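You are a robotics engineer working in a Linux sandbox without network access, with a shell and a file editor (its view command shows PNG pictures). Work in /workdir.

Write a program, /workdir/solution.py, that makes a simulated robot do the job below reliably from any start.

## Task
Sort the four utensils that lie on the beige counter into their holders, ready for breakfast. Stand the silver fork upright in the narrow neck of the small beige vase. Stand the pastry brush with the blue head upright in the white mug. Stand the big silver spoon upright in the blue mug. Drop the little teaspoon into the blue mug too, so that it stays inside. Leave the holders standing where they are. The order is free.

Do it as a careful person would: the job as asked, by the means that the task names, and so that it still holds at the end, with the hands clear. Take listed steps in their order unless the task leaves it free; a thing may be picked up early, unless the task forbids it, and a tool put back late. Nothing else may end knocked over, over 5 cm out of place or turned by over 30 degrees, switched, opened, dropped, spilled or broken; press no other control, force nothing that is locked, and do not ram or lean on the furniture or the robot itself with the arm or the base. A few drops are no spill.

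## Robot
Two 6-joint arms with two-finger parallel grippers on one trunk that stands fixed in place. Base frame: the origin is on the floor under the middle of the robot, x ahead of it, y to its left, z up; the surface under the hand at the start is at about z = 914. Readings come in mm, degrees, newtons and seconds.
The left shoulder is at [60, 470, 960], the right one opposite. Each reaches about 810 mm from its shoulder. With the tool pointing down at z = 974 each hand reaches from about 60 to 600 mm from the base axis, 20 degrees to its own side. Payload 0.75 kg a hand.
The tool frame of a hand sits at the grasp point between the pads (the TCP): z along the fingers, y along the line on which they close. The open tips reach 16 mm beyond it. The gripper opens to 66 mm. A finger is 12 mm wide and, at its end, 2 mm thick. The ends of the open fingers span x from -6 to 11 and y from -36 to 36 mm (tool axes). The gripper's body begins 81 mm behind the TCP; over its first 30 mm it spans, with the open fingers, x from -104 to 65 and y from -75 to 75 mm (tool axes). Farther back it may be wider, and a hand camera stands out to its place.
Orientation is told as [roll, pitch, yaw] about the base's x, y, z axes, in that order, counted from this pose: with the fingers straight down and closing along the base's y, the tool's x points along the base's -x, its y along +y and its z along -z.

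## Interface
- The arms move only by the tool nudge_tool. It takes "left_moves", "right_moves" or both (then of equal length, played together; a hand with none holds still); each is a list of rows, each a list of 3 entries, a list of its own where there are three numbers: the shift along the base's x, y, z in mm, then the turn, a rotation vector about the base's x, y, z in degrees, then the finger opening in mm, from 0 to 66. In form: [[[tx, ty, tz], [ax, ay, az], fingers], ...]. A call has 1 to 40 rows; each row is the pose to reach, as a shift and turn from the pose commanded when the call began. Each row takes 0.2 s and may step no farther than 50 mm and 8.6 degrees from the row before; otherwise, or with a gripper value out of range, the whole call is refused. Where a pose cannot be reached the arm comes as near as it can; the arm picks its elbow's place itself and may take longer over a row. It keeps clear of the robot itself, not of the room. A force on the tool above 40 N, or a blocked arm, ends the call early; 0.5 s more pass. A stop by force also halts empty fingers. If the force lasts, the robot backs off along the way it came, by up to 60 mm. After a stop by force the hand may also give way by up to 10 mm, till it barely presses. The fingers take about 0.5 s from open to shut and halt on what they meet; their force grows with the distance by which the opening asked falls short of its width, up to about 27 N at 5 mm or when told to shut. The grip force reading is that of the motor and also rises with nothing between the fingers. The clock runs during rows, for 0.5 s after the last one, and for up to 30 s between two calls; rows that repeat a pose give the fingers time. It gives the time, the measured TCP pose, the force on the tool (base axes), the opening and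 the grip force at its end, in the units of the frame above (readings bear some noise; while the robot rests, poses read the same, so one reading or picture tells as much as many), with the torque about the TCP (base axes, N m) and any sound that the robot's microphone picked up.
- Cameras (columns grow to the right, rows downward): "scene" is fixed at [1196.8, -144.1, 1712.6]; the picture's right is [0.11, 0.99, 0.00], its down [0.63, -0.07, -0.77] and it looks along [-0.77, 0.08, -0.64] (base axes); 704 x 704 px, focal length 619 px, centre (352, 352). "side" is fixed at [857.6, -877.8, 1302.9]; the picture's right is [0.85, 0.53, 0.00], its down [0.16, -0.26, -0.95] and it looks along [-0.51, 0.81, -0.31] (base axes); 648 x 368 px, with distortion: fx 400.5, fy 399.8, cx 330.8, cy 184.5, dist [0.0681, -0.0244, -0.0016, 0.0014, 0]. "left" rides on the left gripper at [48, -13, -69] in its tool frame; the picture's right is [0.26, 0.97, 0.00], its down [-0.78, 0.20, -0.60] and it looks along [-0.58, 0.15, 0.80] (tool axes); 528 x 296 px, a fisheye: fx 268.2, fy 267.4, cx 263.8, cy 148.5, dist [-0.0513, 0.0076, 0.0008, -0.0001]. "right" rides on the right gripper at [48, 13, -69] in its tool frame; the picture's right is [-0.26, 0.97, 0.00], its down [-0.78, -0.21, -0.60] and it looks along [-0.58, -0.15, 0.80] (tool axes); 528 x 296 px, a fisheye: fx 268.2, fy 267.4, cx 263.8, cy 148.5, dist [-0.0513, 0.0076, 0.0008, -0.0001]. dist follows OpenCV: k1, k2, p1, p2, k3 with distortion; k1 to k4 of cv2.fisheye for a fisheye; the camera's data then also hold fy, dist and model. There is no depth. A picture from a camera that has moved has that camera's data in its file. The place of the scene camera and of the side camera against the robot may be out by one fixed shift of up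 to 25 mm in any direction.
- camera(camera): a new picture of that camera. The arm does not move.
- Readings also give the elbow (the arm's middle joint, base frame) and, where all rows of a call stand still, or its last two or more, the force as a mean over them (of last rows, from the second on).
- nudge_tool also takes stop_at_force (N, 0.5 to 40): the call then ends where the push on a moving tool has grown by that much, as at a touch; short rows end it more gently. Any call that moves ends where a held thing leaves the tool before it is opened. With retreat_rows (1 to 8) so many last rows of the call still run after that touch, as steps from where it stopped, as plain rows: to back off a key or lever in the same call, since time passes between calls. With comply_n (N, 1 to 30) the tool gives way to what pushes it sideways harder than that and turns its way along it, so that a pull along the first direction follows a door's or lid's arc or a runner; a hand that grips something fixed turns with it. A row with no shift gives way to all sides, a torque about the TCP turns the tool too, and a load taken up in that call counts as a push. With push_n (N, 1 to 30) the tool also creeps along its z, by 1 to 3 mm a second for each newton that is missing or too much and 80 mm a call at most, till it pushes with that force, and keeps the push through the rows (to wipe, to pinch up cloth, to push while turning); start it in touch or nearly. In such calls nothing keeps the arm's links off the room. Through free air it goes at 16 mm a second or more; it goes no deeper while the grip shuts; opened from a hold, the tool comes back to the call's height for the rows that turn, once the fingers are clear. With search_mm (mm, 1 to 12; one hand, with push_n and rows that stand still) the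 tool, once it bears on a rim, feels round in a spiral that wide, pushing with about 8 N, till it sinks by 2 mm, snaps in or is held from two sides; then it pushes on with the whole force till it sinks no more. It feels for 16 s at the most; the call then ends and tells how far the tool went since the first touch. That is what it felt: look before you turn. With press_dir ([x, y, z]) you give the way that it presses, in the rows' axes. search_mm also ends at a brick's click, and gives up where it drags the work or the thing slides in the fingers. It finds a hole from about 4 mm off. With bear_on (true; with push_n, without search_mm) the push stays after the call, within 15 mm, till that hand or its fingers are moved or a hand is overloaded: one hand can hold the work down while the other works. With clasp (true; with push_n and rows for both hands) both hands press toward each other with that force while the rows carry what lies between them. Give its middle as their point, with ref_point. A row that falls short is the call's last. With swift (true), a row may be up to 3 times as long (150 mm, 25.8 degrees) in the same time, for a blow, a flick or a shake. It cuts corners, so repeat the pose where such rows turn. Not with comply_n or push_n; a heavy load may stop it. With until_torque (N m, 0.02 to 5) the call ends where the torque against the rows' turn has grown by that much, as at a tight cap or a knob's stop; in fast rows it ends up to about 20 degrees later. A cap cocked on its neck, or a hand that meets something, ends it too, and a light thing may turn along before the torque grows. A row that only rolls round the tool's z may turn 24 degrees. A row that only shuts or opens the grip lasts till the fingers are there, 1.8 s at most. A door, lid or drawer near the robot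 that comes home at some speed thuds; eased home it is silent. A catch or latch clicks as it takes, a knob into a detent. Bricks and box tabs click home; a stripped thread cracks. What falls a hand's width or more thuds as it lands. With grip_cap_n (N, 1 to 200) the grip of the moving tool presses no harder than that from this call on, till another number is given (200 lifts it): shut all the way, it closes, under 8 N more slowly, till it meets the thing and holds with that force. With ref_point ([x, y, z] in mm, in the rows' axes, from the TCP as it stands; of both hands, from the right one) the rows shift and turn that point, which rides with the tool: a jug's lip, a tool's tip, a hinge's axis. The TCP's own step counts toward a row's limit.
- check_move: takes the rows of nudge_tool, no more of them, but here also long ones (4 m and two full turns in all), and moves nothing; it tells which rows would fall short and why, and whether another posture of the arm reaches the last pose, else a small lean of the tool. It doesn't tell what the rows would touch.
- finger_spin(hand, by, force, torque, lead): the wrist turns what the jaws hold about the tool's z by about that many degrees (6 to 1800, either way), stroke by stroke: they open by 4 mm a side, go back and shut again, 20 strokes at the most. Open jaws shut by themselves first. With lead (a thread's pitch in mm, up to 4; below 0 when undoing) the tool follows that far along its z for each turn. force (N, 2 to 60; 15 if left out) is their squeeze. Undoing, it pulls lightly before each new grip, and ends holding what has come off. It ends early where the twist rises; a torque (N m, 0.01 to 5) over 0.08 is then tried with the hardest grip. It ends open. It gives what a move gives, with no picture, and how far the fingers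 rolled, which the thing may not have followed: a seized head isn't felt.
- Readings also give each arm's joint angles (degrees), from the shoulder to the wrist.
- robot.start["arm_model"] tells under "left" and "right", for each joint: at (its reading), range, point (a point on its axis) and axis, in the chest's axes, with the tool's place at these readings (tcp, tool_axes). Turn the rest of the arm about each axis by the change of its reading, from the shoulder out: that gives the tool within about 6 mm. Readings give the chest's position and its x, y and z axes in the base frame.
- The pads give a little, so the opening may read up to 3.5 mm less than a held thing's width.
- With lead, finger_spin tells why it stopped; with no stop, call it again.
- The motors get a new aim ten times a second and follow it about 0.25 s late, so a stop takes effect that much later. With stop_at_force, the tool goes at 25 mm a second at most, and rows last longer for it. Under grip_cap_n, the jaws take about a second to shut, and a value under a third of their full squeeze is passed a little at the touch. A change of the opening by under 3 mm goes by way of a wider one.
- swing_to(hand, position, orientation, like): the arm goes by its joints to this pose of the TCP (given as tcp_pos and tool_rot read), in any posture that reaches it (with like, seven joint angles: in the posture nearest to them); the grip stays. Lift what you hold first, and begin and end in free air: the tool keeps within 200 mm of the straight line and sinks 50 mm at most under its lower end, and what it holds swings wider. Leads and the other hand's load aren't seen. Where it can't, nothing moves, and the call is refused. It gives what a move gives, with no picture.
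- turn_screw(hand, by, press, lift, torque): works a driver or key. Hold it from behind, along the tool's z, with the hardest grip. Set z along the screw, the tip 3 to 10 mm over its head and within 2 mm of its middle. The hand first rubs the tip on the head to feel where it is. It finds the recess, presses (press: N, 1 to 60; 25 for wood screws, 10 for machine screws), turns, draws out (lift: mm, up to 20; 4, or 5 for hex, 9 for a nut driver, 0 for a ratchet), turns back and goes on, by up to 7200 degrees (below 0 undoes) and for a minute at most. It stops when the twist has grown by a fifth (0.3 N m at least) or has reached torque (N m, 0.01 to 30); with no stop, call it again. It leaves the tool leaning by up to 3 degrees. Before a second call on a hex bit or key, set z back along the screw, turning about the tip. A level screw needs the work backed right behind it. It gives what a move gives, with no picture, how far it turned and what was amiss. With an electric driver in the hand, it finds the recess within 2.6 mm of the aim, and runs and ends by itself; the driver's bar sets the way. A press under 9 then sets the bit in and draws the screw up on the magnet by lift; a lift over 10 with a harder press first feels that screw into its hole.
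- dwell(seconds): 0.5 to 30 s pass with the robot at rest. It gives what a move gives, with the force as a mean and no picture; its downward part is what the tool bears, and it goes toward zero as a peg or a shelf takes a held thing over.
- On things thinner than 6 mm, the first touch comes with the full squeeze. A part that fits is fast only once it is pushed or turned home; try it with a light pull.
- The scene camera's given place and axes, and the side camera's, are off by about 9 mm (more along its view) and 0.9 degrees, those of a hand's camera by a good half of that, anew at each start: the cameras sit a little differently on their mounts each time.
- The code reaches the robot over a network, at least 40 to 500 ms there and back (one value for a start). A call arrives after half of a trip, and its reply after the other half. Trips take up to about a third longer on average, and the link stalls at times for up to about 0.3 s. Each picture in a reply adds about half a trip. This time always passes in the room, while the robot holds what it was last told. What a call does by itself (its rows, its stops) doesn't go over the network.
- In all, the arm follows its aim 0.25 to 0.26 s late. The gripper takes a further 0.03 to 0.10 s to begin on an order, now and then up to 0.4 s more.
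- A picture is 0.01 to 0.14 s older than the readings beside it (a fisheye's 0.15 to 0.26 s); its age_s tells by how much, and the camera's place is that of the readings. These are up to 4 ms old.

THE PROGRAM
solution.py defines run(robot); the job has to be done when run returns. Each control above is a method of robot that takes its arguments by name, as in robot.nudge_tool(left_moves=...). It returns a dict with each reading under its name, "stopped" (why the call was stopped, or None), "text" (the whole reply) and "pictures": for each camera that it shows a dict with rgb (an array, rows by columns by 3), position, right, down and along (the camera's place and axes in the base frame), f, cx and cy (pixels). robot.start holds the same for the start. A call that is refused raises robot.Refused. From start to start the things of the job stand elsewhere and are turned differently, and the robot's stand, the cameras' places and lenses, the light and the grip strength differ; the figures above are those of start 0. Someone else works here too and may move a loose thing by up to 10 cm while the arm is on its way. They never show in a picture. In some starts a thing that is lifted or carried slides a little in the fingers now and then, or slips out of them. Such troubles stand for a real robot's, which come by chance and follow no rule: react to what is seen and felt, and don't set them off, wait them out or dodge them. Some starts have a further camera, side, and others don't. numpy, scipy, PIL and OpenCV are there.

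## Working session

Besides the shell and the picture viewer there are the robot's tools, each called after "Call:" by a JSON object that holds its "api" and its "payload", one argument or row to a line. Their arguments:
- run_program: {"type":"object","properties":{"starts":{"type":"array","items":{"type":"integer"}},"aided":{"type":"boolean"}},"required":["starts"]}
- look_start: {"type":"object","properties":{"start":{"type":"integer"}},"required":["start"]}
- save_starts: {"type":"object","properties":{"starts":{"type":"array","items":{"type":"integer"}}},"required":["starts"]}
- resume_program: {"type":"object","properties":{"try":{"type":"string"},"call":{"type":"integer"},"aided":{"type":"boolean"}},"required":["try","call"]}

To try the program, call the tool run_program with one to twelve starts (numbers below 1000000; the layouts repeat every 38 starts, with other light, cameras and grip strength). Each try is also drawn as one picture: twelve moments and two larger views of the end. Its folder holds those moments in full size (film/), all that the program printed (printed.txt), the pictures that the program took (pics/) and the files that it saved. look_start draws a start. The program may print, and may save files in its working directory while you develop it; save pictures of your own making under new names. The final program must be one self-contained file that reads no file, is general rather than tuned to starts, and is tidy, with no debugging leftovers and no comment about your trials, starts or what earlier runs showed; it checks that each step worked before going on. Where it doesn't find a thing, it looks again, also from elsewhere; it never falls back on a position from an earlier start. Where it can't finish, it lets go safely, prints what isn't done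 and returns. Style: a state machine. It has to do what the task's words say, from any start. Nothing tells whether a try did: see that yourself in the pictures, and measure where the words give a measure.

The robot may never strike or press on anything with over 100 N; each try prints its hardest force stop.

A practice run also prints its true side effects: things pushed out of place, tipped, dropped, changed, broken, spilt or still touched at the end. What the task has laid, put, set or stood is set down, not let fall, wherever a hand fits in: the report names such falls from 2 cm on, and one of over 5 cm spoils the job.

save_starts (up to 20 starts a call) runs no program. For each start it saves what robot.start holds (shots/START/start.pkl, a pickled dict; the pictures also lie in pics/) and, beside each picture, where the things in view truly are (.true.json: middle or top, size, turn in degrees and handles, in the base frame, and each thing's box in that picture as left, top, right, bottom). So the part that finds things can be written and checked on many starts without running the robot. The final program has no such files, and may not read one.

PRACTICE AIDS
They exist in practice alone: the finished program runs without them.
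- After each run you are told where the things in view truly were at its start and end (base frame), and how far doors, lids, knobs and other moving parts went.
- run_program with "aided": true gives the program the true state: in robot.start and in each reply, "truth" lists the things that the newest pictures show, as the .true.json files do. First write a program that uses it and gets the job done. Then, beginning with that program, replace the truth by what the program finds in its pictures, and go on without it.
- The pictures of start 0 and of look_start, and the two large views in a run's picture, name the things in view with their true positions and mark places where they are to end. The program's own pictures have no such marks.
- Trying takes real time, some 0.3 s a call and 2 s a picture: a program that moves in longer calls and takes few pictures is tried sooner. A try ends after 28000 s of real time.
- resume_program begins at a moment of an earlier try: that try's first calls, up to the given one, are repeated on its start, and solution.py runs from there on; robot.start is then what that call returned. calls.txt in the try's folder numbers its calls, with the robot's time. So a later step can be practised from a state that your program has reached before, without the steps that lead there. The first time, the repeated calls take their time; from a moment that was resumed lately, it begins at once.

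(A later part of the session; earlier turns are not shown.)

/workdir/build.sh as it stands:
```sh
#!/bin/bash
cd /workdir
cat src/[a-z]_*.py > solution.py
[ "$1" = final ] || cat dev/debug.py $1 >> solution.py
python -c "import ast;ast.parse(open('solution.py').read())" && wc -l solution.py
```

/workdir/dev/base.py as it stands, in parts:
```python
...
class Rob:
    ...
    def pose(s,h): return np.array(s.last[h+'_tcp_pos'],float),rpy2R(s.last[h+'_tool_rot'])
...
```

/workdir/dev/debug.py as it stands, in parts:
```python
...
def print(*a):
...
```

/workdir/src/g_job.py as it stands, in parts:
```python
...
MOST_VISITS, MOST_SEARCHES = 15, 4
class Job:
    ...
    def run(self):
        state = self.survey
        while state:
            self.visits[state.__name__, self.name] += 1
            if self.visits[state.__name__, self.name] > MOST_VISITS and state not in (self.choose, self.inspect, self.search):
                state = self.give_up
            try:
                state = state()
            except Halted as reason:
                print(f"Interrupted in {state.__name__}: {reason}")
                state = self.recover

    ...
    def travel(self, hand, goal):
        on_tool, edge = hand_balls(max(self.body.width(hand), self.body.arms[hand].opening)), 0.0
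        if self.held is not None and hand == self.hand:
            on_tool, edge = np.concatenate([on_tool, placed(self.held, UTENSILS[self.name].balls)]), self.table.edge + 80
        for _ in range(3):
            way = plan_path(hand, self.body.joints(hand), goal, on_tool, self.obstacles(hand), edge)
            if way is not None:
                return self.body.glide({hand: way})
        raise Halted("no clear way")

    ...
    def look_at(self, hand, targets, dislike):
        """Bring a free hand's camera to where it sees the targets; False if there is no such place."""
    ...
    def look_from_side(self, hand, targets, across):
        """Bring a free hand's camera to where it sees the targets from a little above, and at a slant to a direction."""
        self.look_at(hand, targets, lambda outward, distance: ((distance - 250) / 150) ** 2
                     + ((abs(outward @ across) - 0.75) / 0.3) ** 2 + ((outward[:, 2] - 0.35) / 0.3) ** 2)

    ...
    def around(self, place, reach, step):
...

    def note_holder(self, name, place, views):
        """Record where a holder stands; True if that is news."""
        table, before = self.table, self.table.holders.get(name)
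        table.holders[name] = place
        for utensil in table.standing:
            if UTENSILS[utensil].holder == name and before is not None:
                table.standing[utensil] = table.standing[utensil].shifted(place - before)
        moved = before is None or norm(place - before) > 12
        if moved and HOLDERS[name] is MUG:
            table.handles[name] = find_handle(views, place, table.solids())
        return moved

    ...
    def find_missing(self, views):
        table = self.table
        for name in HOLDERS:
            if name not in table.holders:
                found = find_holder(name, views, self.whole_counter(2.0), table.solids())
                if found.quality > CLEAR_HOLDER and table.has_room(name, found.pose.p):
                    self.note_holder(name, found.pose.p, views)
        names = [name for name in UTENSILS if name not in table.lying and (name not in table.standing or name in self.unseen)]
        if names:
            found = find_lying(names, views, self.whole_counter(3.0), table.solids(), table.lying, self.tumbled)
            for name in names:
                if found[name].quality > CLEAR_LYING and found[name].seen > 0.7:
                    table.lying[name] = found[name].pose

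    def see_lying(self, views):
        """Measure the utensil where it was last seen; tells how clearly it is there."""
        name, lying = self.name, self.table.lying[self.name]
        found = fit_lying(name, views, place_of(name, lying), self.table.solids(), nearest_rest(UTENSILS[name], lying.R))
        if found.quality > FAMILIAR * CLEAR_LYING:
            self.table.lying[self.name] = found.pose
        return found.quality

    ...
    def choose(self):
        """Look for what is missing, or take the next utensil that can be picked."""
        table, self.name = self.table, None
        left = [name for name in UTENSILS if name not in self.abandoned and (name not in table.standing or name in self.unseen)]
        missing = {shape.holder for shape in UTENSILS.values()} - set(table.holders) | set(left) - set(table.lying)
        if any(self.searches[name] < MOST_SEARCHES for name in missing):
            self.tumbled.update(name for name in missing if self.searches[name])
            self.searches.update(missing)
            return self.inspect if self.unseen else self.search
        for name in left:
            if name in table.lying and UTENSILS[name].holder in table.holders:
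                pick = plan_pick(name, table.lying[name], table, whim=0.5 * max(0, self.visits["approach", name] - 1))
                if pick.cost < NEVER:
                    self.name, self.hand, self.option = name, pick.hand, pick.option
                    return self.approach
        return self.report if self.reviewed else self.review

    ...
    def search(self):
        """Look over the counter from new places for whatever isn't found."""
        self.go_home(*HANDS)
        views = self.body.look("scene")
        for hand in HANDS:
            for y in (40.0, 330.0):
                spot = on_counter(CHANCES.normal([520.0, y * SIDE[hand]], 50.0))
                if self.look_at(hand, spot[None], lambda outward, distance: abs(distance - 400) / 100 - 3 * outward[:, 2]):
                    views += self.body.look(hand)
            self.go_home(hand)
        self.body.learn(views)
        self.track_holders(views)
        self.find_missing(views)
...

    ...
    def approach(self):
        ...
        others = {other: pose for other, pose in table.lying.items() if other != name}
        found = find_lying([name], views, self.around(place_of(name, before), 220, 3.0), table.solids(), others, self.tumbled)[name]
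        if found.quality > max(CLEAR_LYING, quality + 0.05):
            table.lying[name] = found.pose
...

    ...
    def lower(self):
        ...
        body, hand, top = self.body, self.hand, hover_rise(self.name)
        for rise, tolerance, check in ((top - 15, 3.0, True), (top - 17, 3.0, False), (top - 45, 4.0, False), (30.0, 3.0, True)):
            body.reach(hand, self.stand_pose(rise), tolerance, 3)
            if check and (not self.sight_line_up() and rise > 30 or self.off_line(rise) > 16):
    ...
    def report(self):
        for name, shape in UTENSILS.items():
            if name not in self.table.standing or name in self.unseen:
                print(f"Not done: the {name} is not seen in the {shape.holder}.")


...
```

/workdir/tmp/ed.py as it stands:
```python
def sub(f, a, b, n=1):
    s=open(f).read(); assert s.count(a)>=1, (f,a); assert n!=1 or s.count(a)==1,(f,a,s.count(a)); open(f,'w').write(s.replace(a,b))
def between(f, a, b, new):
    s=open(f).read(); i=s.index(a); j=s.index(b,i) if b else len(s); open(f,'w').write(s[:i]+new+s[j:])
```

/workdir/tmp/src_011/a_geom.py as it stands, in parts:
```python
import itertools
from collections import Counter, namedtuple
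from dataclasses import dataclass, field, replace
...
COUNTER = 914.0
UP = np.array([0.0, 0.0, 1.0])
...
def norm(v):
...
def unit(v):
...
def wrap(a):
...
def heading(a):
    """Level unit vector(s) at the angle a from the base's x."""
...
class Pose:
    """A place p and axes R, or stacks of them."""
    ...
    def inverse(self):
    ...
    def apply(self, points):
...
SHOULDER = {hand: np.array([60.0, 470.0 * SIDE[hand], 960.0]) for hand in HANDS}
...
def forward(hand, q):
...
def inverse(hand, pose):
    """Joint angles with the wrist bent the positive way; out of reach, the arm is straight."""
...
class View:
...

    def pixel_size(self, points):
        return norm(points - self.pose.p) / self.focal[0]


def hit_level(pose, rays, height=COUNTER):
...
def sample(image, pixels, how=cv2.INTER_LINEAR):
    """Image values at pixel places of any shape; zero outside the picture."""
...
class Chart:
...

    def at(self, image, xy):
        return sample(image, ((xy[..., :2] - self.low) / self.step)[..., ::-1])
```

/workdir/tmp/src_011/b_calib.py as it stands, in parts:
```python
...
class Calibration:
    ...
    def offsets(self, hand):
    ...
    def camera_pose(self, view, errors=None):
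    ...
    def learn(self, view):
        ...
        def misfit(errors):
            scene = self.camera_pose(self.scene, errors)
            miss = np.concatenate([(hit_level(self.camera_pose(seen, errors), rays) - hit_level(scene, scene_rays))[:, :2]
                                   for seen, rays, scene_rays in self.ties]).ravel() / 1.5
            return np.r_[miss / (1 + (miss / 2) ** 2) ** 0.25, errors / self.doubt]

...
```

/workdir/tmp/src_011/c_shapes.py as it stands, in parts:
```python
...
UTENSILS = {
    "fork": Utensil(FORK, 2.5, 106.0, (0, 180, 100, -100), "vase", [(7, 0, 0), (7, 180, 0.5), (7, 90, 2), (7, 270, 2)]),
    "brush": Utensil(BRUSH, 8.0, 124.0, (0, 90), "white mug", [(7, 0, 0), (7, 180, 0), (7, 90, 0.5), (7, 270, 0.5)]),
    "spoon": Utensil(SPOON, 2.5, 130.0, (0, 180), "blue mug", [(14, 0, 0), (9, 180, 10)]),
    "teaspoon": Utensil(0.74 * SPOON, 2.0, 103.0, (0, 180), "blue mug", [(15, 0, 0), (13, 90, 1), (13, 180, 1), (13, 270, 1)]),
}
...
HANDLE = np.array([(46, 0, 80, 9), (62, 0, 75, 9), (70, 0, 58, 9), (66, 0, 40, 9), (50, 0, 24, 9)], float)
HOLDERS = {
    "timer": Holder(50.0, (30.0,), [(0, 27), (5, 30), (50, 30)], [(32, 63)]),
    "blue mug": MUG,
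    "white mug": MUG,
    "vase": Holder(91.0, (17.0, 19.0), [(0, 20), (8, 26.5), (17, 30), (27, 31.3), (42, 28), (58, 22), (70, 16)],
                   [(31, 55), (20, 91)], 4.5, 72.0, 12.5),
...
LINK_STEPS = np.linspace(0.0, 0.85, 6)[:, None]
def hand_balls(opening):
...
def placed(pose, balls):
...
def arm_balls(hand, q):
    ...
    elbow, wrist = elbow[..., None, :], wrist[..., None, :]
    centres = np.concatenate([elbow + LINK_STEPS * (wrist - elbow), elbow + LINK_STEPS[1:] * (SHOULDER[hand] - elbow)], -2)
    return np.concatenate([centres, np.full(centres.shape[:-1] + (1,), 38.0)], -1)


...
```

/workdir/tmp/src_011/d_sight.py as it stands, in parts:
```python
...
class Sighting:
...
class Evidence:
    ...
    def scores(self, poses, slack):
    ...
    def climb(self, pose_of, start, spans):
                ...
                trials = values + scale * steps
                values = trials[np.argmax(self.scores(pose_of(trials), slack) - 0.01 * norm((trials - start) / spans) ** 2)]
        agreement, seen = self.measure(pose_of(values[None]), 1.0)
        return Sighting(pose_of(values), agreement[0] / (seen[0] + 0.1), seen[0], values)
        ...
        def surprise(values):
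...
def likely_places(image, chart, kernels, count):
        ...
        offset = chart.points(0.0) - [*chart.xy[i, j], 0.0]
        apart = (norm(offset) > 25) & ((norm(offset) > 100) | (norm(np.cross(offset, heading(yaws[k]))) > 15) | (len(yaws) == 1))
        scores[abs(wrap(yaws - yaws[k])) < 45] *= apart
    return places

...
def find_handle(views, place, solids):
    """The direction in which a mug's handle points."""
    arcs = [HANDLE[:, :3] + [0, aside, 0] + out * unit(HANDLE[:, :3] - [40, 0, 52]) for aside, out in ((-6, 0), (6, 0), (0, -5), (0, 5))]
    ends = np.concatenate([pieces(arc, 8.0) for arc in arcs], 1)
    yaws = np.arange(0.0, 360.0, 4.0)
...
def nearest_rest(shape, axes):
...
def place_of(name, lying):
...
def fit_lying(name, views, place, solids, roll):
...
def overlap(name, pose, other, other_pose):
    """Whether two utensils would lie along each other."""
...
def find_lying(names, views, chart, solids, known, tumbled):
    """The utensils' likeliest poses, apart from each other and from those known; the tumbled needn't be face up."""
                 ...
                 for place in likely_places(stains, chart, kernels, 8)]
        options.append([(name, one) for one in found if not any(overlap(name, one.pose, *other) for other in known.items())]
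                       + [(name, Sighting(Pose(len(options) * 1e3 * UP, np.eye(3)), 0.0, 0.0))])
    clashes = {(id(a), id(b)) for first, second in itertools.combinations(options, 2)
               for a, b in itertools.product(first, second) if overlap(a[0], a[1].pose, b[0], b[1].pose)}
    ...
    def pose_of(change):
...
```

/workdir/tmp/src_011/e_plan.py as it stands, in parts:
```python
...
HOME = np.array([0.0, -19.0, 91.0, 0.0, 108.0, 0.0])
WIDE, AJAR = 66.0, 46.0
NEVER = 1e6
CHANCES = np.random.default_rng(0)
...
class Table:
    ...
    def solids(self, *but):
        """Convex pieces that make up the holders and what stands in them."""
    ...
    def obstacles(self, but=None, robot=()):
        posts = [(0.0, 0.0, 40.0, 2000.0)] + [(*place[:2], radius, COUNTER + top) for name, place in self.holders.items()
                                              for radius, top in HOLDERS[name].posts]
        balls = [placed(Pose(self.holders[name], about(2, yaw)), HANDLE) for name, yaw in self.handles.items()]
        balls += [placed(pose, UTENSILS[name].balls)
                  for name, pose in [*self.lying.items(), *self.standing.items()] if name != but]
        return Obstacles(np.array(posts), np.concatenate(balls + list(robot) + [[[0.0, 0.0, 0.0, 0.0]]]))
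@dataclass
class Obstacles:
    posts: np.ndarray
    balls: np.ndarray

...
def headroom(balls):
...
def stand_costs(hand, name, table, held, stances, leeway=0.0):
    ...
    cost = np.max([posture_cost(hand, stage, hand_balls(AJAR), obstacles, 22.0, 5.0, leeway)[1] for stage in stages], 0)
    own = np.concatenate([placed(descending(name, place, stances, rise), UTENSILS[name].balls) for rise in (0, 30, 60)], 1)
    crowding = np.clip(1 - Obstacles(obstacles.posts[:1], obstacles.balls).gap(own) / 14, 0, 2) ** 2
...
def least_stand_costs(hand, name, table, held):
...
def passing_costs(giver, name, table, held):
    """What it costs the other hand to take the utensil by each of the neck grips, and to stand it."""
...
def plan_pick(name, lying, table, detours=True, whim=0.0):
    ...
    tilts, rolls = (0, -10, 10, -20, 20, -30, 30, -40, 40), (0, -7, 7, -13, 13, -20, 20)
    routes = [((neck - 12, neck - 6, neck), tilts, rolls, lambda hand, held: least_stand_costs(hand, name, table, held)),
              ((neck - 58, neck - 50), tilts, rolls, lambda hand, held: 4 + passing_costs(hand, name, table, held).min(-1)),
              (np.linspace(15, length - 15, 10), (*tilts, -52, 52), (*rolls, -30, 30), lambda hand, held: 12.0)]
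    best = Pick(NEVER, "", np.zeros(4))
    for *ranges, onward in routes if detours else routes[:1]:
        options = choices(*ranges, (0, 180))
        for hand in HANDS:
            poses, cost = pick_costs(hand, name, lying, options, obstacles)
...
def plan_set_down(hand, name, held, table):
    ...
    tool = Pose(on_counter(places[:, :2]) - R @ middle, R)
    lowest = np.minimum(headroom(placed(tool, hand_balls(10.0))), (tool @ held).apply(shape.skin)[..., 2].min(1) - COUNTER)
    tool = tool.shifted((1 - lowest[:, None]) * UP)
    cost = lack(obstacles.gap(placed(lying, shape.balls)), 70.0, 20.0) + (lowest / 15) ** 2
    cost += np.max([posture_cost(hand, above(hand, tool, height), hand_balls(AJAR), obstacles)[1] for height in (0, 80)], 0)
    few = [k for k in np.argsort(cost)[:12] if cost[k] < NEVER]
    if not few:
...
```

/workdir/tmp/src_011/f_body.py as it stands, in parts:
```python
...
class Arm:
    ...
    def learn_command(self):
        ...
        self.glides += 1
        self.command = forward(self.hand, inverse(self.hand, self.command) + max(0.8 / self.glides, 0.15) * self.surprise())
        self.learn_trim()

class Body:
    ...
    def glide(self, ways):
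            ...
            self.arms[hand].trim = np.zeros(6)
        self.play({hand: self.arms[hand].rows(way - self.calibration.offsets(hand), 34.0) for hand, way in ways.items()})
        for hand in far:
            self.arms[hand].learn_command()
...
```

```bash
cd /workdir; PYTHONPATH=tmp python - <<'P'
from ed import *
A,B,C,D,E,F,G=['src/'+n+'.py' for n in 'a_geom b_calib c_shapes d_sight e_plan f_body g_job'.split()]
sub(A,'''
    def pixel_size(self, points):
        return norm(points - self.pose.p) / self.focal[0]
''','')
sub(A,'''
    def at(self, image, xy):
        return sample(image, ((xy[..., :2] - self.low) / self.step)[..., ::-1])
''','')
sub(B,'''            miss = np.concatenate([(hit_level(self.camera_pose(seen, errors), rays) - hit_level(scene, scene_rays))[:, :2]
                                   for seen, rays, scene_rays in self.ties]).ravel() / 1.5
''','''            miss = np.concatenate([hit_level(self.camera_pose(seen, errors), rays) - hit_level(scene, scene_rays)
                                   for seen, rays, scene_rays in self.ties])[:, :2].ravel() / 1.5
''')
sub(C,'''"blue mug", [(15, 0, 0), (13, 90, 1), (13, 180, 1), (13, 270, 1)]),''','''"blue mug",
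                        [(15, 0, 0), (13, 90, 1), (13, 180, 1), (13, 270, 1)]),''')
sub(C,'''    centres = np.concatenate([elbow + LINK_STEPS * (wrist - elbow), elbow + LINK_STEPS[1:] * (SHOULDER[hand] - elbow)], -2)
''','''    centres = np.concatenate([elbow + LINK_STEPS * (wrist - elbow),
                              elbow + LINK_STEPS[1:] * (SHOULDER[hand] - elbow)], -2)
''')
sub(D,'''                values = trials[np.argmax(self.scores(pose_of(trials), slack) - 0.01 * norm((trials - start) / spans) ** 2)]
''','''                scores = self.scores(pose_of(trials), slack) - 0.01 * norm((trials - start) / spans) ** 2
                values = trials[scores.argmax()]
''')
sub(D,'''        apart = (norm(offset) > 25) & ((norm(offset) > 100) | (norm(np.cross(offset, heading(yaws[k]))) > 15) | (len(yaws) == 1))
        scores[abs(wrap(yaws - yaws[k])) < 45] *= apart
''','''        in_line = (norm(offset) <= 100) & (norm(np.cross(offset, heading(yaws[k]))) <= 15) & (len(yaws) > 1)
        scores[abs(wrap(yaws - yaws[k])) < 45] *= (norm(offset) > 25) & ~in_line
''')
sub(D,'''out * unit(HANDLE[:, :3] - [40, 0, 52]) for aside, out in''','''out * unit(HANDLE[:, :3] - [40, 0, 52])
            for aside, out in''')
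sub(D,'''        options.append([(name, one) for one in found if not any(overlap(name, one.pose, *other) for other in known.items())]
                       + [(name, Sighting(Pose(len(options) * 1e3 * UP, np.eye(3)), 0.0, 0.0))])
''','''        free = [one for one in found if not any(overlap(name, one.pose, *other) for other in known.items())]
        nowhere = Sighting(Pose(len(options) * 1e3 * UP, np.eye(3)), 0.0, 0.0)
        options.append([(name, one) for one in [*free, nowhere]])
''')
sub(E,'''        posts = [(0.0, 0.0, 40.0, 2000.0)] + [(*place[:2], radius, COUNTER + top) for name, place in self.holders.items()
                                              for radius, top in HOLDERS[name].posts]
''','''        posts = [TRUNK] + [(*place[:2], radius, COUNTER + top)
                           for name, place in self.holders.items() for radius, top in HOLDERS[name].posts]
''')
sub(E,'''WIDE, AJAR = 66.0, 46.0
''','''TRUNK = (0.0, 0.0, 40.0, 2000.0)
WIDE, AJAR = 66.0, 46.0
''')
sub(E,'''class Obstacles:
    posts''','''class Obstacles:
    """Upright posts (x, y, radius, top) and balls (x, y, z, radius)."""
    posts''')
sub(E,'''UTENSILS[name].balls) for rise in (0, 30, 60)], 1)''','''UTENSILS[name].balls)
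                          for rise in (0, 30, 60)], 1)''')
sub(E,'''    routes = [((neck - 12, neck - 6, neck), tilts, rolls, lambda hand, held: least_stand_costs(hand, name, table, held)),
              ((neck - 58, neck - 50), tilts, rolls, lambda hand, held: 4 + passing_costs(hand, name, table, held).min(-1)),
              (np.linspace(15, length - 15, 10), (*tilts, -52, 52), (*rolls, -30, 30), lambda hand, held: 12.0)]
''','''    routes = [((neck - 12, neck - 6, neck), tilts, rolls,
               lambda hand, held: least_stand_costs(hand, name, table, held)),
              ((neck - 58, neck - 50), tilts, rolls,
               lambda hand, held: 4 + passing_costs(hand, name, table, held).min(-1)),
              (np.linspace(15, length - 15, 10), (*tilts, -52, 52), (*rolls, -30, 30),
               lambda hand, held: 12.0)]
''')
sub(E,'''    lowest = np.minimum(headroom(placed(tool, hand_balls(10.0))), (tool @ held).apply(shape.skin)[..., 2].min(1) - COUNTER)
''','''    lowest = np.minimum(headroom(placed(tool, hand_balls(10.0))),
                        (tool @ held).apply(shape.skin)[..., 2].min(1) - COUNTER)
''')
sub(E,'''hand_balls(AJAR), obstacles)[1] for height in (0, 80)], 0)''','''hand_balls(AJAR), obstacles)[1]
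                    for height in (0, 80)], 0)''')
sub(F,'''        self.command = forward(self.hand, inverse(self.hand, self.command) + max(0.8 / self.glides, 0.15) * self.surprise())
''','''        gain = max(0.8 / self.glides, 0.15)
        self.command = forward(self.hand, inverse(self.hand, self.command) + gain * self.surprise())
''')
sub(F,'''self.calibration.offsets(hand), 34.0) for hand, way in ways.items()})''','''self.calibration.offsets(hand), 34.0)
                   for hand, way in ways.items()})''')
sub(G,'''            if self.visits[state.__name__, self.name] > MOST_VISITS and state not in (self.choose, self.inspect, self.search):
                state = self.give_up
''','''            stuck = self.visits[state.__name__, self.name] > MOST_VISITS
            if stuck and state not in (self.choose, self.inspect, self.search):
                state = self.give_up
''')
sub(G,'''            on_tool, edge = np.concatenate([on_tool, placed(self.held, UTENSILS[self.name].balls)]), self.table.edge + 80
''','''            on_tool = np.concatenate([on_tool, placed(self.held, UTENSILS[self.name].balls)])
            edge = self.table.edge + 80
''')
sub(G,'''"""Bring a free hand's camera to where it sees the targets from a little above, and at a slant to a direction."""''','''"""Bring a free hand's camera to see the targets from a little above, and at a slant to a direction."""''')
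sub(G,'''        names = [name for name in UTENSILS if name not in table.lying and (name not in table.standing or name in self.unseen)]
''','''        names = [name for name in self.not_standing() if name not in table.lying]
''')
sub(G,'''    def note_holder(self''','''    def not_standing(self):
        """The utensils that haven't been seen to stand in their holders."""
        return [name for name in UTENSILS if name not in self.table.standing or name in self.unseen]

    def note_holder(self''')
sub(G,'''        found = fit_lying(name, views, place_of(name, lying), self.table.solids(), nearest_rest(UTENSILS[name], lying.R))
''','''        roll = nearest_rest(UTENSILS[name], lying.R)
        found = fit_lying(name, views, place_of(name, lying), self.table.solids(), roll)
''')
sub(G,'''        left = [name for name in UTENSILS if name not in self.abandoned and (name not in table.standing or name in self.unseen)]
''','''        left = [name for name in self.not_standing() if name not in self.abandoned]
''')
sub(G,'''                if self.look_at(hand, spot[None], lambda outward, distance: abs(distance - 400) / 100 - 3 * outward[:, 2]):
''','''                if self.look_at(hand, spot[None], lambda outward, far: abs(far - 400) / 100 - 3 * outward[:, 2]):
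''')
sub(G,'''        found = find_lying([name], views, self.around(place_of(name, before), 220, 3.0), table.solids(), others, self.tumbled)[name]
''','''        nearby = self.around(place_of(name, before), 220, 3.0)
        found = find_lying([name], views, nearby, table.solids(), others, self.tumbled)[name]
''')
sub(G,'''        for rise, tolerance, check in ((top - 15, 3.0, True), (top - 17, 3.0, False), (top - 45, 4.0, False), (30.0, 3.0, True)):
''','''        stages = ((top - 15, 3.0, True), (top - 17, 3.0, False), (top - 45, 4.0, False), (30.0, 3.0, True))
        for rise, tolerance, check in stages:
''')
sub(G,'''        for name, shape in UTENSILS.items():
            if name not in self.table.standing or name in self.unseen:
                print(f"Not done: the {name} is not seen in the {shape.holder}.")
''','''        for name in self.not_standing():
            print(f"Not done: the {name} is not seen in the {UTENSILS[name].holder}.")
''')
sub(A,'''import itertools
from collections''','''"""Sorts four utensils from the counter into their holders.

The arms and cameras are first calibrated against the counter's grain. Holders and utensils are found by fitting their
outlines to the pictures. Each utensil is picked by its neck (or handed over, or laid down anew, where one arm can't
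do it all), lined up over its holder under the other hand's camera, lowered to the floor and let go.
The class Job at the end is the state machine.
"""
import itertools
from collections''')
P
./build.sh final; awk 'length>120{print FILENAME":"FNR": "length}' src/*.py; cat tmp/dry.sh; head -30 tmp/fuzz.py
```

```text
1889 solution.py
python tmp/fake.py "$@" > tmp/o1.txt; grep -E "=====|plan |Interr|Not done|Trace|Error|HAND_OVER|SET_DOWN|RELEASE" tmp/o1.txt | sed -e 's/np.float64//; s/Pick(cost=//; s/, hand=/ /; s/, option=array//; s/\(\.[0-9]\)[0-9]*/\1/g; s/\[[0-9]*\] t=.*cpu=[0-9]* //; s/RELEASE [a-z]* [a-z]*/>/; s/HAND_OVER.*/HAND/; s/[.,]* \+/ /g' | tr -d "()'" | paste -sd' ' | sed 's/=====/\n/g; s/ plan//g; s/right/R/g; s/left/L/g; s/\.\]/]/g' | cut -c1-330
# the state machine against random troubles
import sys; sys.argv, args = sys.argv[:1], sys.argv[1:]
exec(open('/workdir/tmp/fake.py').read())
import io
def fuzz(seed):
    global _out
    rng=np.random.default_rng(seed); i=int(rng.integers(20)); F=Fake(i); G=globals(); P=dict(stop=rng.choice([0,.02,.1]),slip=rng.choice([0,.02,.06]),blind=rng.choice([0,.15,.5]),refuse=rng.choice([0,0,.03]))
    _out=open(f'/workdir/tmp/fuzz_{seed%2}.txt','w'); LOG.clear()
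    nud=F.nudge_tool; empty={h:False for h in HANDS}; inside={}
    def nudge(**k):
        if rng.random()<P['refuse']: raise F.Refused('no')
        stop=None; job=JOB[0]
        if rng.random()<P['stop']: stop='force'
        if job.held is not None and not empty[job.hand] and rng.random()<P['slip']:
            stop='the held thing left the tool'; empty[job.hand]=True
            F.T.lying[job.name]=lying_at(UTENSILS[job.name],rng.choice(UTENSILS[job.name].rests))(np.r_[job.body.tool(job.hand).p[:2]+rng.normal(0,30,2),rng.uniform(-180,180)])
        if stop: n=rng.integers(1,len(next(iter(k.values())))+1); k={a:b[:n] for a,b in k.items()}
        r=nud(**k); r['stopped']=stop
        for h in HANDS:
            if F.w[h]>5: empty[h]=False
            if empty[h]: r[h+'_grip_width']=0.1; r[h+'_grip_force']=15
            if stop and h+'_moves' in k: F.cmd[h]=read_pose(r,h)
        return r
    F.nudge_tool=nudge
    Body.look=lambda s,*c:[View('scene',F.start['pictures']['scene']) for _ in c]; Body.learn=lambda s,v:None; Calibration.set_reference=lambda s,v:None
    q=lambda: .1 if rng.random()<P['blind'] else .7
    def noisy(p,s=1.): return p.adjusted(rng.normal(0,s,6)*[1,1,.3,.3,.3,1])
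    G['find_holder']=lambda n,*a:Sighting(upright_at(F.T.holders.get(n,np.array([800,0,0.]))[:2]+rng.normal(0,1,2)),q(),2)
    G['fit_holder']=G['find_holder']; G['find_handle']=lambda v,p,s:F.T.handles[min(F.T.handles,key=lambda n:norm(F.T.holders[n]-p))]
    G['find_lying']=lambda names,*a:{n:Sighting(noisy(F.T.lying[n]),q()*(n not in inside),2) for n in names}
```

```bash
cd /workdir; ./build.sh; (timeout 500 python tmp/fuzz.py 0 8 2 > tmp/fz0.txt 2>&1 & timeout 500 python tmp/fuzz.py 1 9 2 > tmp/fz1.txt 2>&1; wait); cut -c1-220 tmp/fz0.txt tmp/fz1.txt
```

```text
1983 solution.py
Interrupted in grasp: force
Interrupted in grasp: the held thing left the tool
Interrupted in carry: the held thing left the tool
0 17 {'stop': 0.02, 'slip': 0.02, 'blind': 0.0, 'refuse': 0.0} calls 126 in 4 held False abandoned set() home [True, True] 28s
2 16 {'stop': 0.0, 'slip': 0.0, 'blind': 0.0, 'refuse': 0.0} calls 113 in 4 held False abandoned set() home [True, True] 20s
Interrupted in carry: force
Interrupted in aim: force
Interrupted in recover: force
Interrupted in recover: the held thing left the tool
Interrupted in grasp: force
Interrupted in carry: the held thing left the tool
Interrupted in search: refused: no
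Interrupted in search: force
Interrupted in search: force
Interrupted in search: refused: no
Interrupted in approach: force
Interrupted in grasp: force
Interrupted in aim: refused: no
Interrupted in aim: the held thing left the tool
Interrupted in release: force
Interrupted in recover: force
Interrupted in approach: refused: no
Interrupted in lower: force
Interrupted in aim: force
Interrupted in recover: force
Interrupted in recover: the held thing left the tool
Not done: the brush is not seen in the white mug.
4 14 {'stop': 0.1, 'slip': 0.06, 'blind': 0.15, 'refuse': 0.03} calls 153 in 3 held False abandoned set() home [True, True] 27s
Interrupted in survey: force
Interrupted in lower: refused: no
Interrupted in carry: the held thing left the tool
Interrupted in approach: force
Interrupted in recover: refused: no
Interrupted in approach: force
Interrupted in grasp: refused: no
Interrupted in grasp: force
Interrupted in grasp: force
Interrupted in approach: force
Interrupted in aim: the held thing left the tool
6 8 {'stop': 0.02, 'slip': 0.02, 'blind': 0.15, 'refuse': 0.03} calls 166 in 4 held False abandoned set() home [True, True] 31s
Interrupted in grasp: the held thing left the tool
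Interrupted in search: force
Interrupted in hand_over: the held thing left the tool
Interrupted in hand_over: a pose is out of reach
Interrupted in set_down: the held thing left the tool
Interrupted in watch: the held thing left the tool
Interrupted in approach: force
Interrupted in lower: force
Interrupted in watch: force
Interrupted in grasp: the held thing left the tool
Interrupted in carry: the held thing left the tool
Interrupted in approach: force
Interrupted in search: force
Interrupted in carry: the held thing left the tool
Not done: the spoon is not seen in the blue mug.
Not done: the teaspoon is not seen in the blue mug.
1 9 {'stop': 0.02, 'slip': 0.06, 'blind': 0.5, 'refuse': 0.0} calls 423 in 2 held False abandoned set() home [True, True] 78s
3 16 {'stop': 0.0, 'slip': 0.0, 'blind': 0.0, 'refuse': 0.0} calls 113 in 4 held False abandoned set() home [True, True] 16s
Interrupted in survey: force
Interrupted in recover: force
Interrupted in survey: force
Interrupted in recover: force
Interrupted in survey: force
Interrupted in recover: force
Interrupted in search: force
Interrupted in search: force
Interrupted in recover: force
Interrupted in search: force
Interrupted in grasp: force
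Interrupted in grasp: force
Interrupted in approach: force
Interrupted in grasp: force
Interrupted in search: force
Interrupted in search: force
Interrupted in recover: force
Interrupted in recover: force
Interrupted in search: force
Not done: the fork is not seen in the vase.
Not done: the brush is not seen in the white mug.
Not done: the spoon is not seen in the blue mug.
Not done: the teaspoon is not seen in the blue mug.
5 13 {'stop': 0.1, 'slip': 0.0, 'blind': 0.5, 'refuse': 0.0} calls 134 in 0 held False abandoned set() home [True, True] 13s
Interrupted in survey: force
Interrupted in set_down: the held thing left the tool
Interrupted in watch: the held thing left the tool
Interrupted in lower: the held thing left the tool
Interrupted in inspect: force
Interrupted in aim: the held thing left the tool
Interrupted in search: force
Not done: the teaspoon is not seen in the blue mug.
7 18 {'stop': 0.02, 'slip': 0.06, 'blind': 0.5, 'refuse': 0.0} calls 269 in 3 held False abandoned set() home [True, True] 98s
```

```bash
cd /workdir; ./build.sh; rm -rf tmp/src_012; cp -r src tmp/src_012
```

```text
1983 solution.py
```

Call:
{"api": "run_program", "payload": {
  "starts": [20,21,22,23,24,25,26,27,190,194,198,202],
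  "aided": true
}}

```text
start 20: the program ran to its end; ended at 418 s after 178 calls; force stops 0; side effects: none; picture: runs/012_start20/film.png
truly, at the start (base frame, mm): spoon middle [527.0, 142.0, 923.0], turned -11.0 degrees; mug middle [315.0, 104.0, 961.0], turned 177.0 degrees; fork middle [585.0, -311.0, 925.0], turned 173.0 degrees; small vase middle [576.0, -128.0, 959.0], turned 142.0 degrees; pastry brush middle [414.0, -168.0, 920.0], turned -167.0 degrees; mug middle [408.0, -42.0, 961.0], turned 22.0 degrees; teaspoon middle [473.0, 345.0, 921.0], turned -142.0 degrees
truly, at the end (base frame, mm): spoon middle [338.0, 133.0, 1013.0], turned -106.0 degrees; mug middle [315.0, 104.0, 961.0], turned 177.0 degrees; fork middle [575.0, -147.0, 1015.0], turned -88.0 degrees; small vase middle [576.0, -128.0, 959.0], turned 142.0 degrees; pastry brush middle [394.0, -81.0, 1024.0], turned -78.0 degrees; mug middle [407.0, -42.0, 961.0], turned 23.0 degrees; teaspoon middle [345.0, 96.0, 980.0], turned -166.0 degrees; cutlery drawer middle [486.0, 472.0, 751.0], slid to 0.0 (shut 0.0, open 380.0); towel drawer middle [486.0, -543.0, 751.0], slid to 0.0 (shut 0.0, open 380.0)
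truly, parts that move: dial turns from 0 (shut) to 355 (open) degrees: 0 at the start, 0 to 0 on the way, 0 at the end; utensil drawer slides from 0 (shut) to 380 (open) mm: 0 at the start, 0 to 0 on the way, 0 at the end; cutlery drawer slides from 0 (shut) to 380 (open) mm: 0 at the start, 0 to 0 on the way, 0 at the end; towel drawer slides from 0 (shut) to 380 (open) mm: 0 at the start, 0 to 0 on the way, 0 at the end
END real=1175 cpu=152 mem=373

start 21: the program ran to its end; ended at 488 s after 183 calls; force stops 0; side effects: none; picture: runs/012_start21/film.png
truly, at the start (base frame, mm): spoon middle [447.0, 184.0, 923.0], turned -2.0 degrees; mug middle [426.0, 67.0, 961.0], turned -172.0 degrees; fork middle [341.0, -300.0, 925.0], turned -130.0 degrees; small vase middle [652.0, -94.0, 959.0], turned 93.0 degrees; pastry brush middle [450.0, -171.0, 920.0], turned 0.0 degrees; mug middle [485.0, -69.0, 961.0], turned 122.0 degrees; teaspoon middle [452.0, 276.0, 921.0], turned -29.0 degrees
truly, at the end (base frame, mm): spoon middle [440.0, 100.0, 1013.0], turned -88.0 degrees; mug middle [426.0, 67.0, 961.0], turned -172.0 degrees; fork middle [645.0, -112.0, 1013.0], turned -115.0 degrees; small vase middle [652.0, -94.0, 959.0], turned 93.0 degrees; pastry brush middle [490.0, -113.0, 1009.0], turned -86.0 degrees; mug middle [485.0, -69.0, 961.0], turned 122.0 degrees; teaspoon middle [443.0, 43.0, 989.0], turned 81.0 degrees
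truly, parts that move: dial turns from 0 (shut) to 355 (open) degrees: 0 at the start, 0 to 0 on the way, 0 at the end; utensil drawer slides from 0 (shut) to 380 (open) mm: 0 at the start, 0 to 0 on the way, 0 at the end
END real=1304 cpu=158 mem=387

start 22: the program ran to its end; ended at 579 s after 234 calls; force stops 0; side effects: none; picture: runs/012_start22/film.png
truly, at the start (base frame, mm): spoon middle [507.0, 164.0, 923.0], turned 73.0 degrees; mug middle [320.0, -14.0, 961.0], turned 178.0 degrees; fork middle [379.0, -404.0, 925.0], turned -41.0 degrees; small vase middle [467.0, -10.0, 959.0], turned 174.0 degrees; pastry brush middle [361.0, -201.0, 920.0], turned 169.0 degrees; mug middle [348.0, -110.0, 961.0], turned 180.0 degrees; teaspoon middle [393.0, 243.0, 921.0], turned 51.0 degrees
truly, at the end (base frame, mm): spoon middle [312.0, -31.0, 1013.0], turned 31.0 degrees; mug middle [320.0, -14.0, 961.0], turned 178.0 degrees; fork middle [469.0, -28.0, 1009.0], turned -82.0 degrees; small vase middle [467.0, -10.0, 959.0], turned 174.0 degrees; pastry brush middle [364.0, -79.0, 1024.0], turned 84.0 degrees; mug middle [348.0, -110.0, 961.0], turned 180.0 degrees; teaspoon middle [352.0, 10.0, 989.0], turned -129.0 degrees; cutlery drawer middle [486.0, 422.0, 751.0], slid to 0.0 (shut 0.0, open 380.0)
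truly, parts that move: dial turns from 0 (shut) to 355 (open) degrees: 0 at the start, 0 to 0 on the way, 0 at the end; utensil drawer slides from 0 (shut) to 380 (open) mm: 0 at the start, 0 to 0 on the way, 0 at the end; cutlery drawer slides from 0 (shut) to 380 (open) mm: 0 at the start, 0 to 0 on the way, 0 at the end
Interrupted in carry: stopped in row 12 (left hand): the held thing left the tool; the commanded pose is now the measured one
END real=1523 cpu=205 mem=382

start 23: the program ran to its end; ended at 501 s after 193 calls; force stops 0; side effects: none; picture: runs/012_start23/film.png
truly, at the start (base frame, mm): spoon middle [450.0, 204.0, 923.0], turned 0.0 degrees; mug middle [330.0, 93.0, 961.0], turned -170.0 degrees; fork middle [381.0, -288.0, 925.0], turned 40.0 degrees; small vase middle [485.0, 114.0, 959.0], turned -128.0 degrees; pastry brush middle [474.0, -140.0, 920.0], turned -5.0 degrees; mug middle [420.0, -34.0, 961.0], turned -38.0 degrees; teaspoon middle [465.0, 316.0, 921.0], turned 158.0 degrees
truly, at the end (base frame, mm): spoon middle [355.0, 124.0, 1013.0], turned -100.0 degrees; mug middle [328.0, 93.0, 961.0], turned -173.0 degrees; fork middle [468.0, 105.0, 1008.0], turned -154.0 degrees; small vase middle [485.0, 114.0, 959.0], turned -128.0 degrees; pastry brush middle [373.0, -22.0, 1023.0], turned -178.0 degrees; mug middle [420.0, -34.0, 961.0], turned -38.0 degrees; teaspoon middle [318.0, 93.0, 988.0], turned 3.0 degrees; cutlery drawer middle [486.0, 472.0, 751.0], slid to 0.0 (shut 0.0, open 380.0)
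truly, parts that move: dial turns from 0 (shut) to 355 (open) degrees: 0 at the start, 0 to 0 on the way, 0 at the end; utensil drawer slides from 0 (shut) to 380 (open) mm: 0 at the start, 0 to 0 on the way, 0 at the end; cutlery drawer slides from 0 (shut) to 380 (open) mm: 0 at the start, 0 to 0 on the way, 0 at the end
END real=1340 cpu=171 mem=372

start 24: the program ran to its end; ended at 514 s after 209 calls; force stops 0; side effects: none; picture: runs/012_start24/film.png
truly, at the start (base frame, mm): spoon middle [642.0, 69.0, 923.0], turned 173.0 degrees; mug middle [459.0, 29.0, 961.0], turned 129.0 degrees; fork middle [623.0, -398.0, 925.0], turned -125.0 degrees; small vase middle [670.0, -139.0, 959.0], turned 123.0 degrees; pastry brush middle [511.0, -261.0, 920.0], turned -5.0 degrees; mug middle [405.0, -159.0, 961.0], turned -154.0 degrees; teaspoon middle [605.0, 185.0, 921.0], turned 137.0 degrees
truly, at the end (base frame, mm): spoon middle [497.0, 28.0, 1014.0], turned -163.0 degrees; mug middle [459.0, 29.0, 961.0], turned 129.0 degrees; fork middle [664.0, -157.0, 1008.0], turned -111.0 degrees; small vase middle [670.0, -139.0, 959.0], turned 123.0 degrees; pastry brush middle [390.0, -139.0, 1023.0], turned 163.0 degrees; mug middle [405.0, -159.0, 961.0], turned -154.0 degrees; teaspoon middle [443.0, 7.0, 989.0], turned 14.0 degrees
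truly, parts that move: dial turns from 0 (shut) to 355 (open) degrees: 0 at the start, 0 to 0 on the way, 0 at the end
END real=1390 cpu=160 mem=380

start 25: the program ran to its end; ended at 478 s after 190 calls; force stops 0; side effects: none; picture: runs/012_start25/film.png
truly, at the start (base frame, mm): spoon middle [461.0, 217.0, 923.0], turned -43.0 degrees; mug middle [291.0, 153.0, 961.0], turned -86.0 degrees; fork middle [386.0, -167.0, 925.0], turned -148.0 degrees; small vase middle [613.0, -2.0, 959.0], turned 140.0 degrees; pastry brush middle [440.0, -60.0, 920.0], turned -4.0 degrees; mug middle [473.0, 54.0, 961.0], turned -39.0 degrees; teaspoon middle [476.0, 422.0, 921.0], turned -73.0 degrees
truly, at the end (base frame, mm): spoon middle [301.0, 192.0, 1013.0], turned -108.0 degrees; mug middle [292.0, 146.0, 961.0], turned -84.0 degrees; fork middle [598.0, -14.0, 1008.0], turned -143.0 degrees; small vase middle [613.0, -2.0, 959.0], turned 140.0 degrees; pastry brush middle [428.0, 52.0, 1023.0], turned -160.0 degrees; mug middle [473.0, 54.0, 961.0], turned -39.0 degrees; teaspoon middle [292.0, 139.0, 991.0], turned 43.0 degrees
truly, parts that move: dial turns from 0 (shut) to 355 (open) degrees: 0 at the start, 0 to 0 on the way, 0 at the end
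END real=1332 cpu=161 mem=374

start 26: the program ran to its end; ended at 811 s after 331 calls; force stops 0; side effects: none; picture: runs/012_start26/film.png
truly, at the start (base frame, mm): spoon middle [565.0, 67.0, 923.0], turned -167.0 degrees; mug middle [659.0, -51.0, 961.0], turned 88.0 degrees; fork middle [644.0, -454.0, 925.0], turned 75.0 degrees; small vase middle [678.0, -172.0, 959.0], turned -100.0 degrees; pastry brush middle [700.0, -293.0, 920.0], turned -5.0 degrees; mug middle [514.0, -159.0, 961.0], turned 109.0 degrees; teaspoon middle [529.0, 261.0, 921.0], turned -86.0 degrees
truly, at the end (base frame, mm): spoon middle [685.0, -75.0, 998.0], turned -175.0 degrees; mug middle [659.0, -51.0, 961.0], turned 88.0 degrees; fork middle [675.0, -190.0, 1009.0], turned -100.0 degrees; small vase middle [678.0, -172.0, 959.0], turned -100.0 degrees; pastry brush middle [492.0, -159.0, 1023.0], turned 143.0 degrees; mug middle [514.0, -159.0, 961.0], turned 109.0 degrees; teaspoon middle [654.0, -43.0, 987.0], turned -75.0 degrees
truly, parts that move: dial turns from 0 (shut) to 355 (open) degrees: 0 at the start, 0 to 0 on the way, 0 at the end
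Interrupted in carry: stopped in row 10 (left hand): the held thing left the tool; the commanded pose is now the measured one
Interrupted in set_down: stopped in row 10 (left hand): the held thing left the tool; the commanded pose is now the measured one
END real=1898 cpu=240 mem=387

start 27: the program ran to its end; ended at 472 s after 195 calls; force stops 0; side effects: none; picture: runs/012_start27/film.png
truly, at the start (base frame, mm): spoon middle [469.0, 214.0, 923.0], turned 177.0 degrees; mug middle [621.0, -16.0, 961.0], turned -12.0 degrees; fork middle [555.0, -419.0, 925.0], turned 132.0 degrees; small vase middle [680.0, -118.0, 959.0], turned -105.0 degrees; pastry brush middle [384.0, -285.0, 920.0], turned -94.0 degrees; mug middle [407.0, -37.0, 961.0], turned 21.0 degrees; teaspoon middle [624.0, 187.0, 921.0], turned 89.0 degrees
truly, at the end (base frame, mm): spoon middle [592.0, 16.0, 1013.0], turned -70.0 degrees; mug middle [621.0, -16.0, 961.0], turned -12.0 degrees; fork middle [672.0, -135.0, 1008.0], turned -122.0 degrees; small vase middle [680.0, -118.0, 959.0], turned -105.0 degrees; pastry brush middle [357.0, -45.0, 1024.0], turned 178.0 degrees; mug middle [407.0, -37.0, 961.0], turned 21.0 degrees; teaspoon middle [597.0, -38.0, 989.0], turned 64.0 degrees
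truly, parts that move: dial turns from 0 (shut) to 355 (open) degrees: 0 at the start, 0 to 0 on the way, 0 at the end
END real=1225 cpu=160 mem=374

start 190: the program ran to its end; ended at 529 s after 202 calls; force stops 0; side effects: none; picture: runs/012_start190/film.png
truly, at the start (base frame, mm): spoon middle [590.0, 141.0, 923.0], turned 173.0 degrees; mug middle [430.0, 31.0, 961.0], turned 27.0 degrees; fork middle [513.0, -432.0, 925.0], turned 77.0 degrees; small vase middle [688.0, -122.0, 959.0], turned -78.0 degrees; pastry brush middle [571.0, -205.0, 920.0], turned -179.0 degrees; mug middle [552.0, -118.0, 961.0], turned 3.0 degrees; teaspoon middle [459.0, 263.0, 921.0], turned 40.0 degrees
truly, at the end (base frame, mm): spoon middle [421.0, 53.0, 1013.0], turned -108.0 degrees; mug middle [430.0, 31.0, 961.0], turned 27.0 degrees; fork middle [676.0, -138.0, 1013.0], turned -128.0 degrees; small vase middle [688.0, -122.0, 959.0], turned -78.0 degrees; pastry brush middle [522.0, -149.0, 1023.0], turned -111.0 degrees; mug middle [553.0, -118.0, 961.0], turned 3.0 degrees; teaspoon middle [389.0, 11.0, 988.0], turned 14.0 degrees; cutlery drawer middle [486.0, 422.0, 751.0], slid to 0.0 (shut 0.0, open 380.0)
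truly, parts that move: dial turns from 0 (shut) to 355 (open) degrees: 0 at the start, 0 to 0 on the way, 0 at the end; utensil drawer slides from 0 (shut) to 380 (open) mm: 0 at the start, 0 to 0 on the way, 0 at the end; cutlery drawer slides from 0 (shut) to 380 (open) mm: 0 at the start, 0 to 0 on the way, 0 at the end
END real=1319 cpu=167 mem=376

start 194: the program ran to its end; ended at 499 s after 195 calls; force stops 0; side effects: none; picture: runs/012_start194/film.png
truly, at the start (base frame, mm): spoon middle [459.0, 200.0, 923.0], turned -17.0 degrees; mug middle [512.0, 80.0, 961.0], turned 0.0 degrees; fork middle [496.0, -272.0, 925.0], turned -35.0 degrees; small vase middle [666.0, 62.0, 959.0], turned 153.0 degrees; pastry brush middle [550.0, -149.0, 920.0], turned 5.0 degrees; mug middle [521.0, -38.0, 961.0], turned -90.0 degrees; teaspoon middle [537.0, 372.0, 921.0], turned 104.0 degrees
truly, at the end (base frame, mm): spoon middle [493.0, 110.0, 1014.0], turned -86.0 degrees; mug middle [512.0, 80.0, 961.0], turned 0.0 degrees; fork middle [657.0, 75.0, 1010.0], turned 124.0 degrees; small vase middle [666.0, 62.0, 959.0], turned 153.0 degrees; pastry brush middle [488.0, -15.0, 1024.0], turned 173.0 degrees; mug middle [521.0, -38.0, 961.0], turned -90.0 degrees; teaspoon middle [472.0, 66.0, 987.0], turned 30.0 degrees
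truly, parts that move: dial turns from 0 (shut) to 355 (open) degrees: 0 at the start, 0 to 0 on the way, 0 at the end; cutlery drawer slides from 0 (shut) to 380 (open) mm: 0 at the start, 0 to 0 on the way, 0 at the end
END real=1329 cpu=177 mem=382

start 198: the program ran to its end; ended at 450 s after 183 calls; force stops 0; side effects: none; picture: runs/012_start198/film.png
truly, at the start (base frame, mm): spoon middle [594.0, 186.0, 923.0], turned 3.0 degrees; mug middle [412.0, 96.0, 961.0], turned -173.0 degrees; fork middle [417.0, -257.0, 925.0], turned -54.0 degrees; small vase middle [590.0, -2.0, 959.0], turned 46.0 degrees; pastry brush middle [500.0, -134.0, 920.0], turned 0.0 degrees; mug middle [447.0, -54.0, 961.0], turned 8.0 degrees; teaspoon middle [476.0, 349.0, 921.0], turned -60.0 degrees
truly, at the end (base frame, mm): spoon middle [431.0, 128.0, 1013.0], turned -90.0 degrees; mug middle [412.0, 96.0, 961.0], turned -173.0 degrees; fork middle [584.0, -21.0, 1013.0], turned -114.0 degrees; small vase middle [590.0, -2.0, 959.0], turned 46.0 degrees; pastry brush middle [402.0, -37.0, 1024.0], turned 157.0 degrees; mug middle [447.0, -53.0, 961.0], turned 8.0 degrees; teaspoon middle [406.0, 83.0, 988.0], turned 28.0 degrees
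truly, parts that move: dial turns from 0 (shut) to 355 (open) degrees: 0 at the start, 0 to 0 on the way, 0 at the end; utensil drawer slides from 0 (shut) to 380 (open) mm: 0 at the start, 0 to 0 on the way, 0 at the end; cutlery drawer slides from 0 (shut) to 380 (open) mm: 0 at the start, 0 to 0 on the way, 0 at the end
END real=1184 cpu=163 mem=374

start 202: the program ran to its end; ended at 517 s after 204 calls; force stops 0; side effects: none; picture: runs/012_start202/film.png
truly, at the start (base frame, mm): spoon middle [501.0, 164.0, 923.0], turned 0.0 degrees; mug middle [363.0, 74.0, 961.0], turned -170.0 degrees; fork middle [488.0, -375.0, 925.0], turned -85.0 degrees; small vase middle [520.0, 15.0, 959.0], turned 109.0 degrees; pastry brush middle [393.0, -201.0, 920.0], turned 25.0 degrees; mug middle [394.0, -45.0, 961.0], turned -163.0 degrees; teaspoon middle [482.0, 300.0, 921.0], turned -144.0 degrees
truly, at the end (base frame, mm): spoon middle [392.0, 105.0, 1013.0], turned -107.0 degrees; mug middle [363.0, 74.0, 961.0], turned -170.0 degrees; fork middle [511.0, -2.0, 1008.0], turned -122.0 degrees; small vase middle [520.0, 15.0, 959.0], turned 109.0 degrees; pastry brush middle [424.0, -71.0, 1023.0], turned -69.0 degrees; mug middle [394.0, -45.0, 961.0], turned -163.0 degrees; teaspoon middle [356.0, 66.0, 988.0], turned 19.0 degrees
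truly, parts that move: dial turns from 0 (shut) to 355 (open) degrees: 0 at the start, 0 to 0 on the way, 0 at the end; utensil drawer slides from 0 (shut) to 380 (open) mm: 0 at the start, 0 to 0 on the way, 0 at the end; towel drawer slides from 0 (shut) to 380 (open) mm: 0 at the start, 0 to 0 on the way, 0 at the end; cutlery drawer slides from 0 (shut) to 380 (open) mm: 0 at the start, 0 to 0 on the way, 0 at the end
Interrupted in grasp: stopped in row 9 (left hand): the held thing left the tool; the commanded pose is now the measured one
END real=1373 cpu=195 mem=387
```

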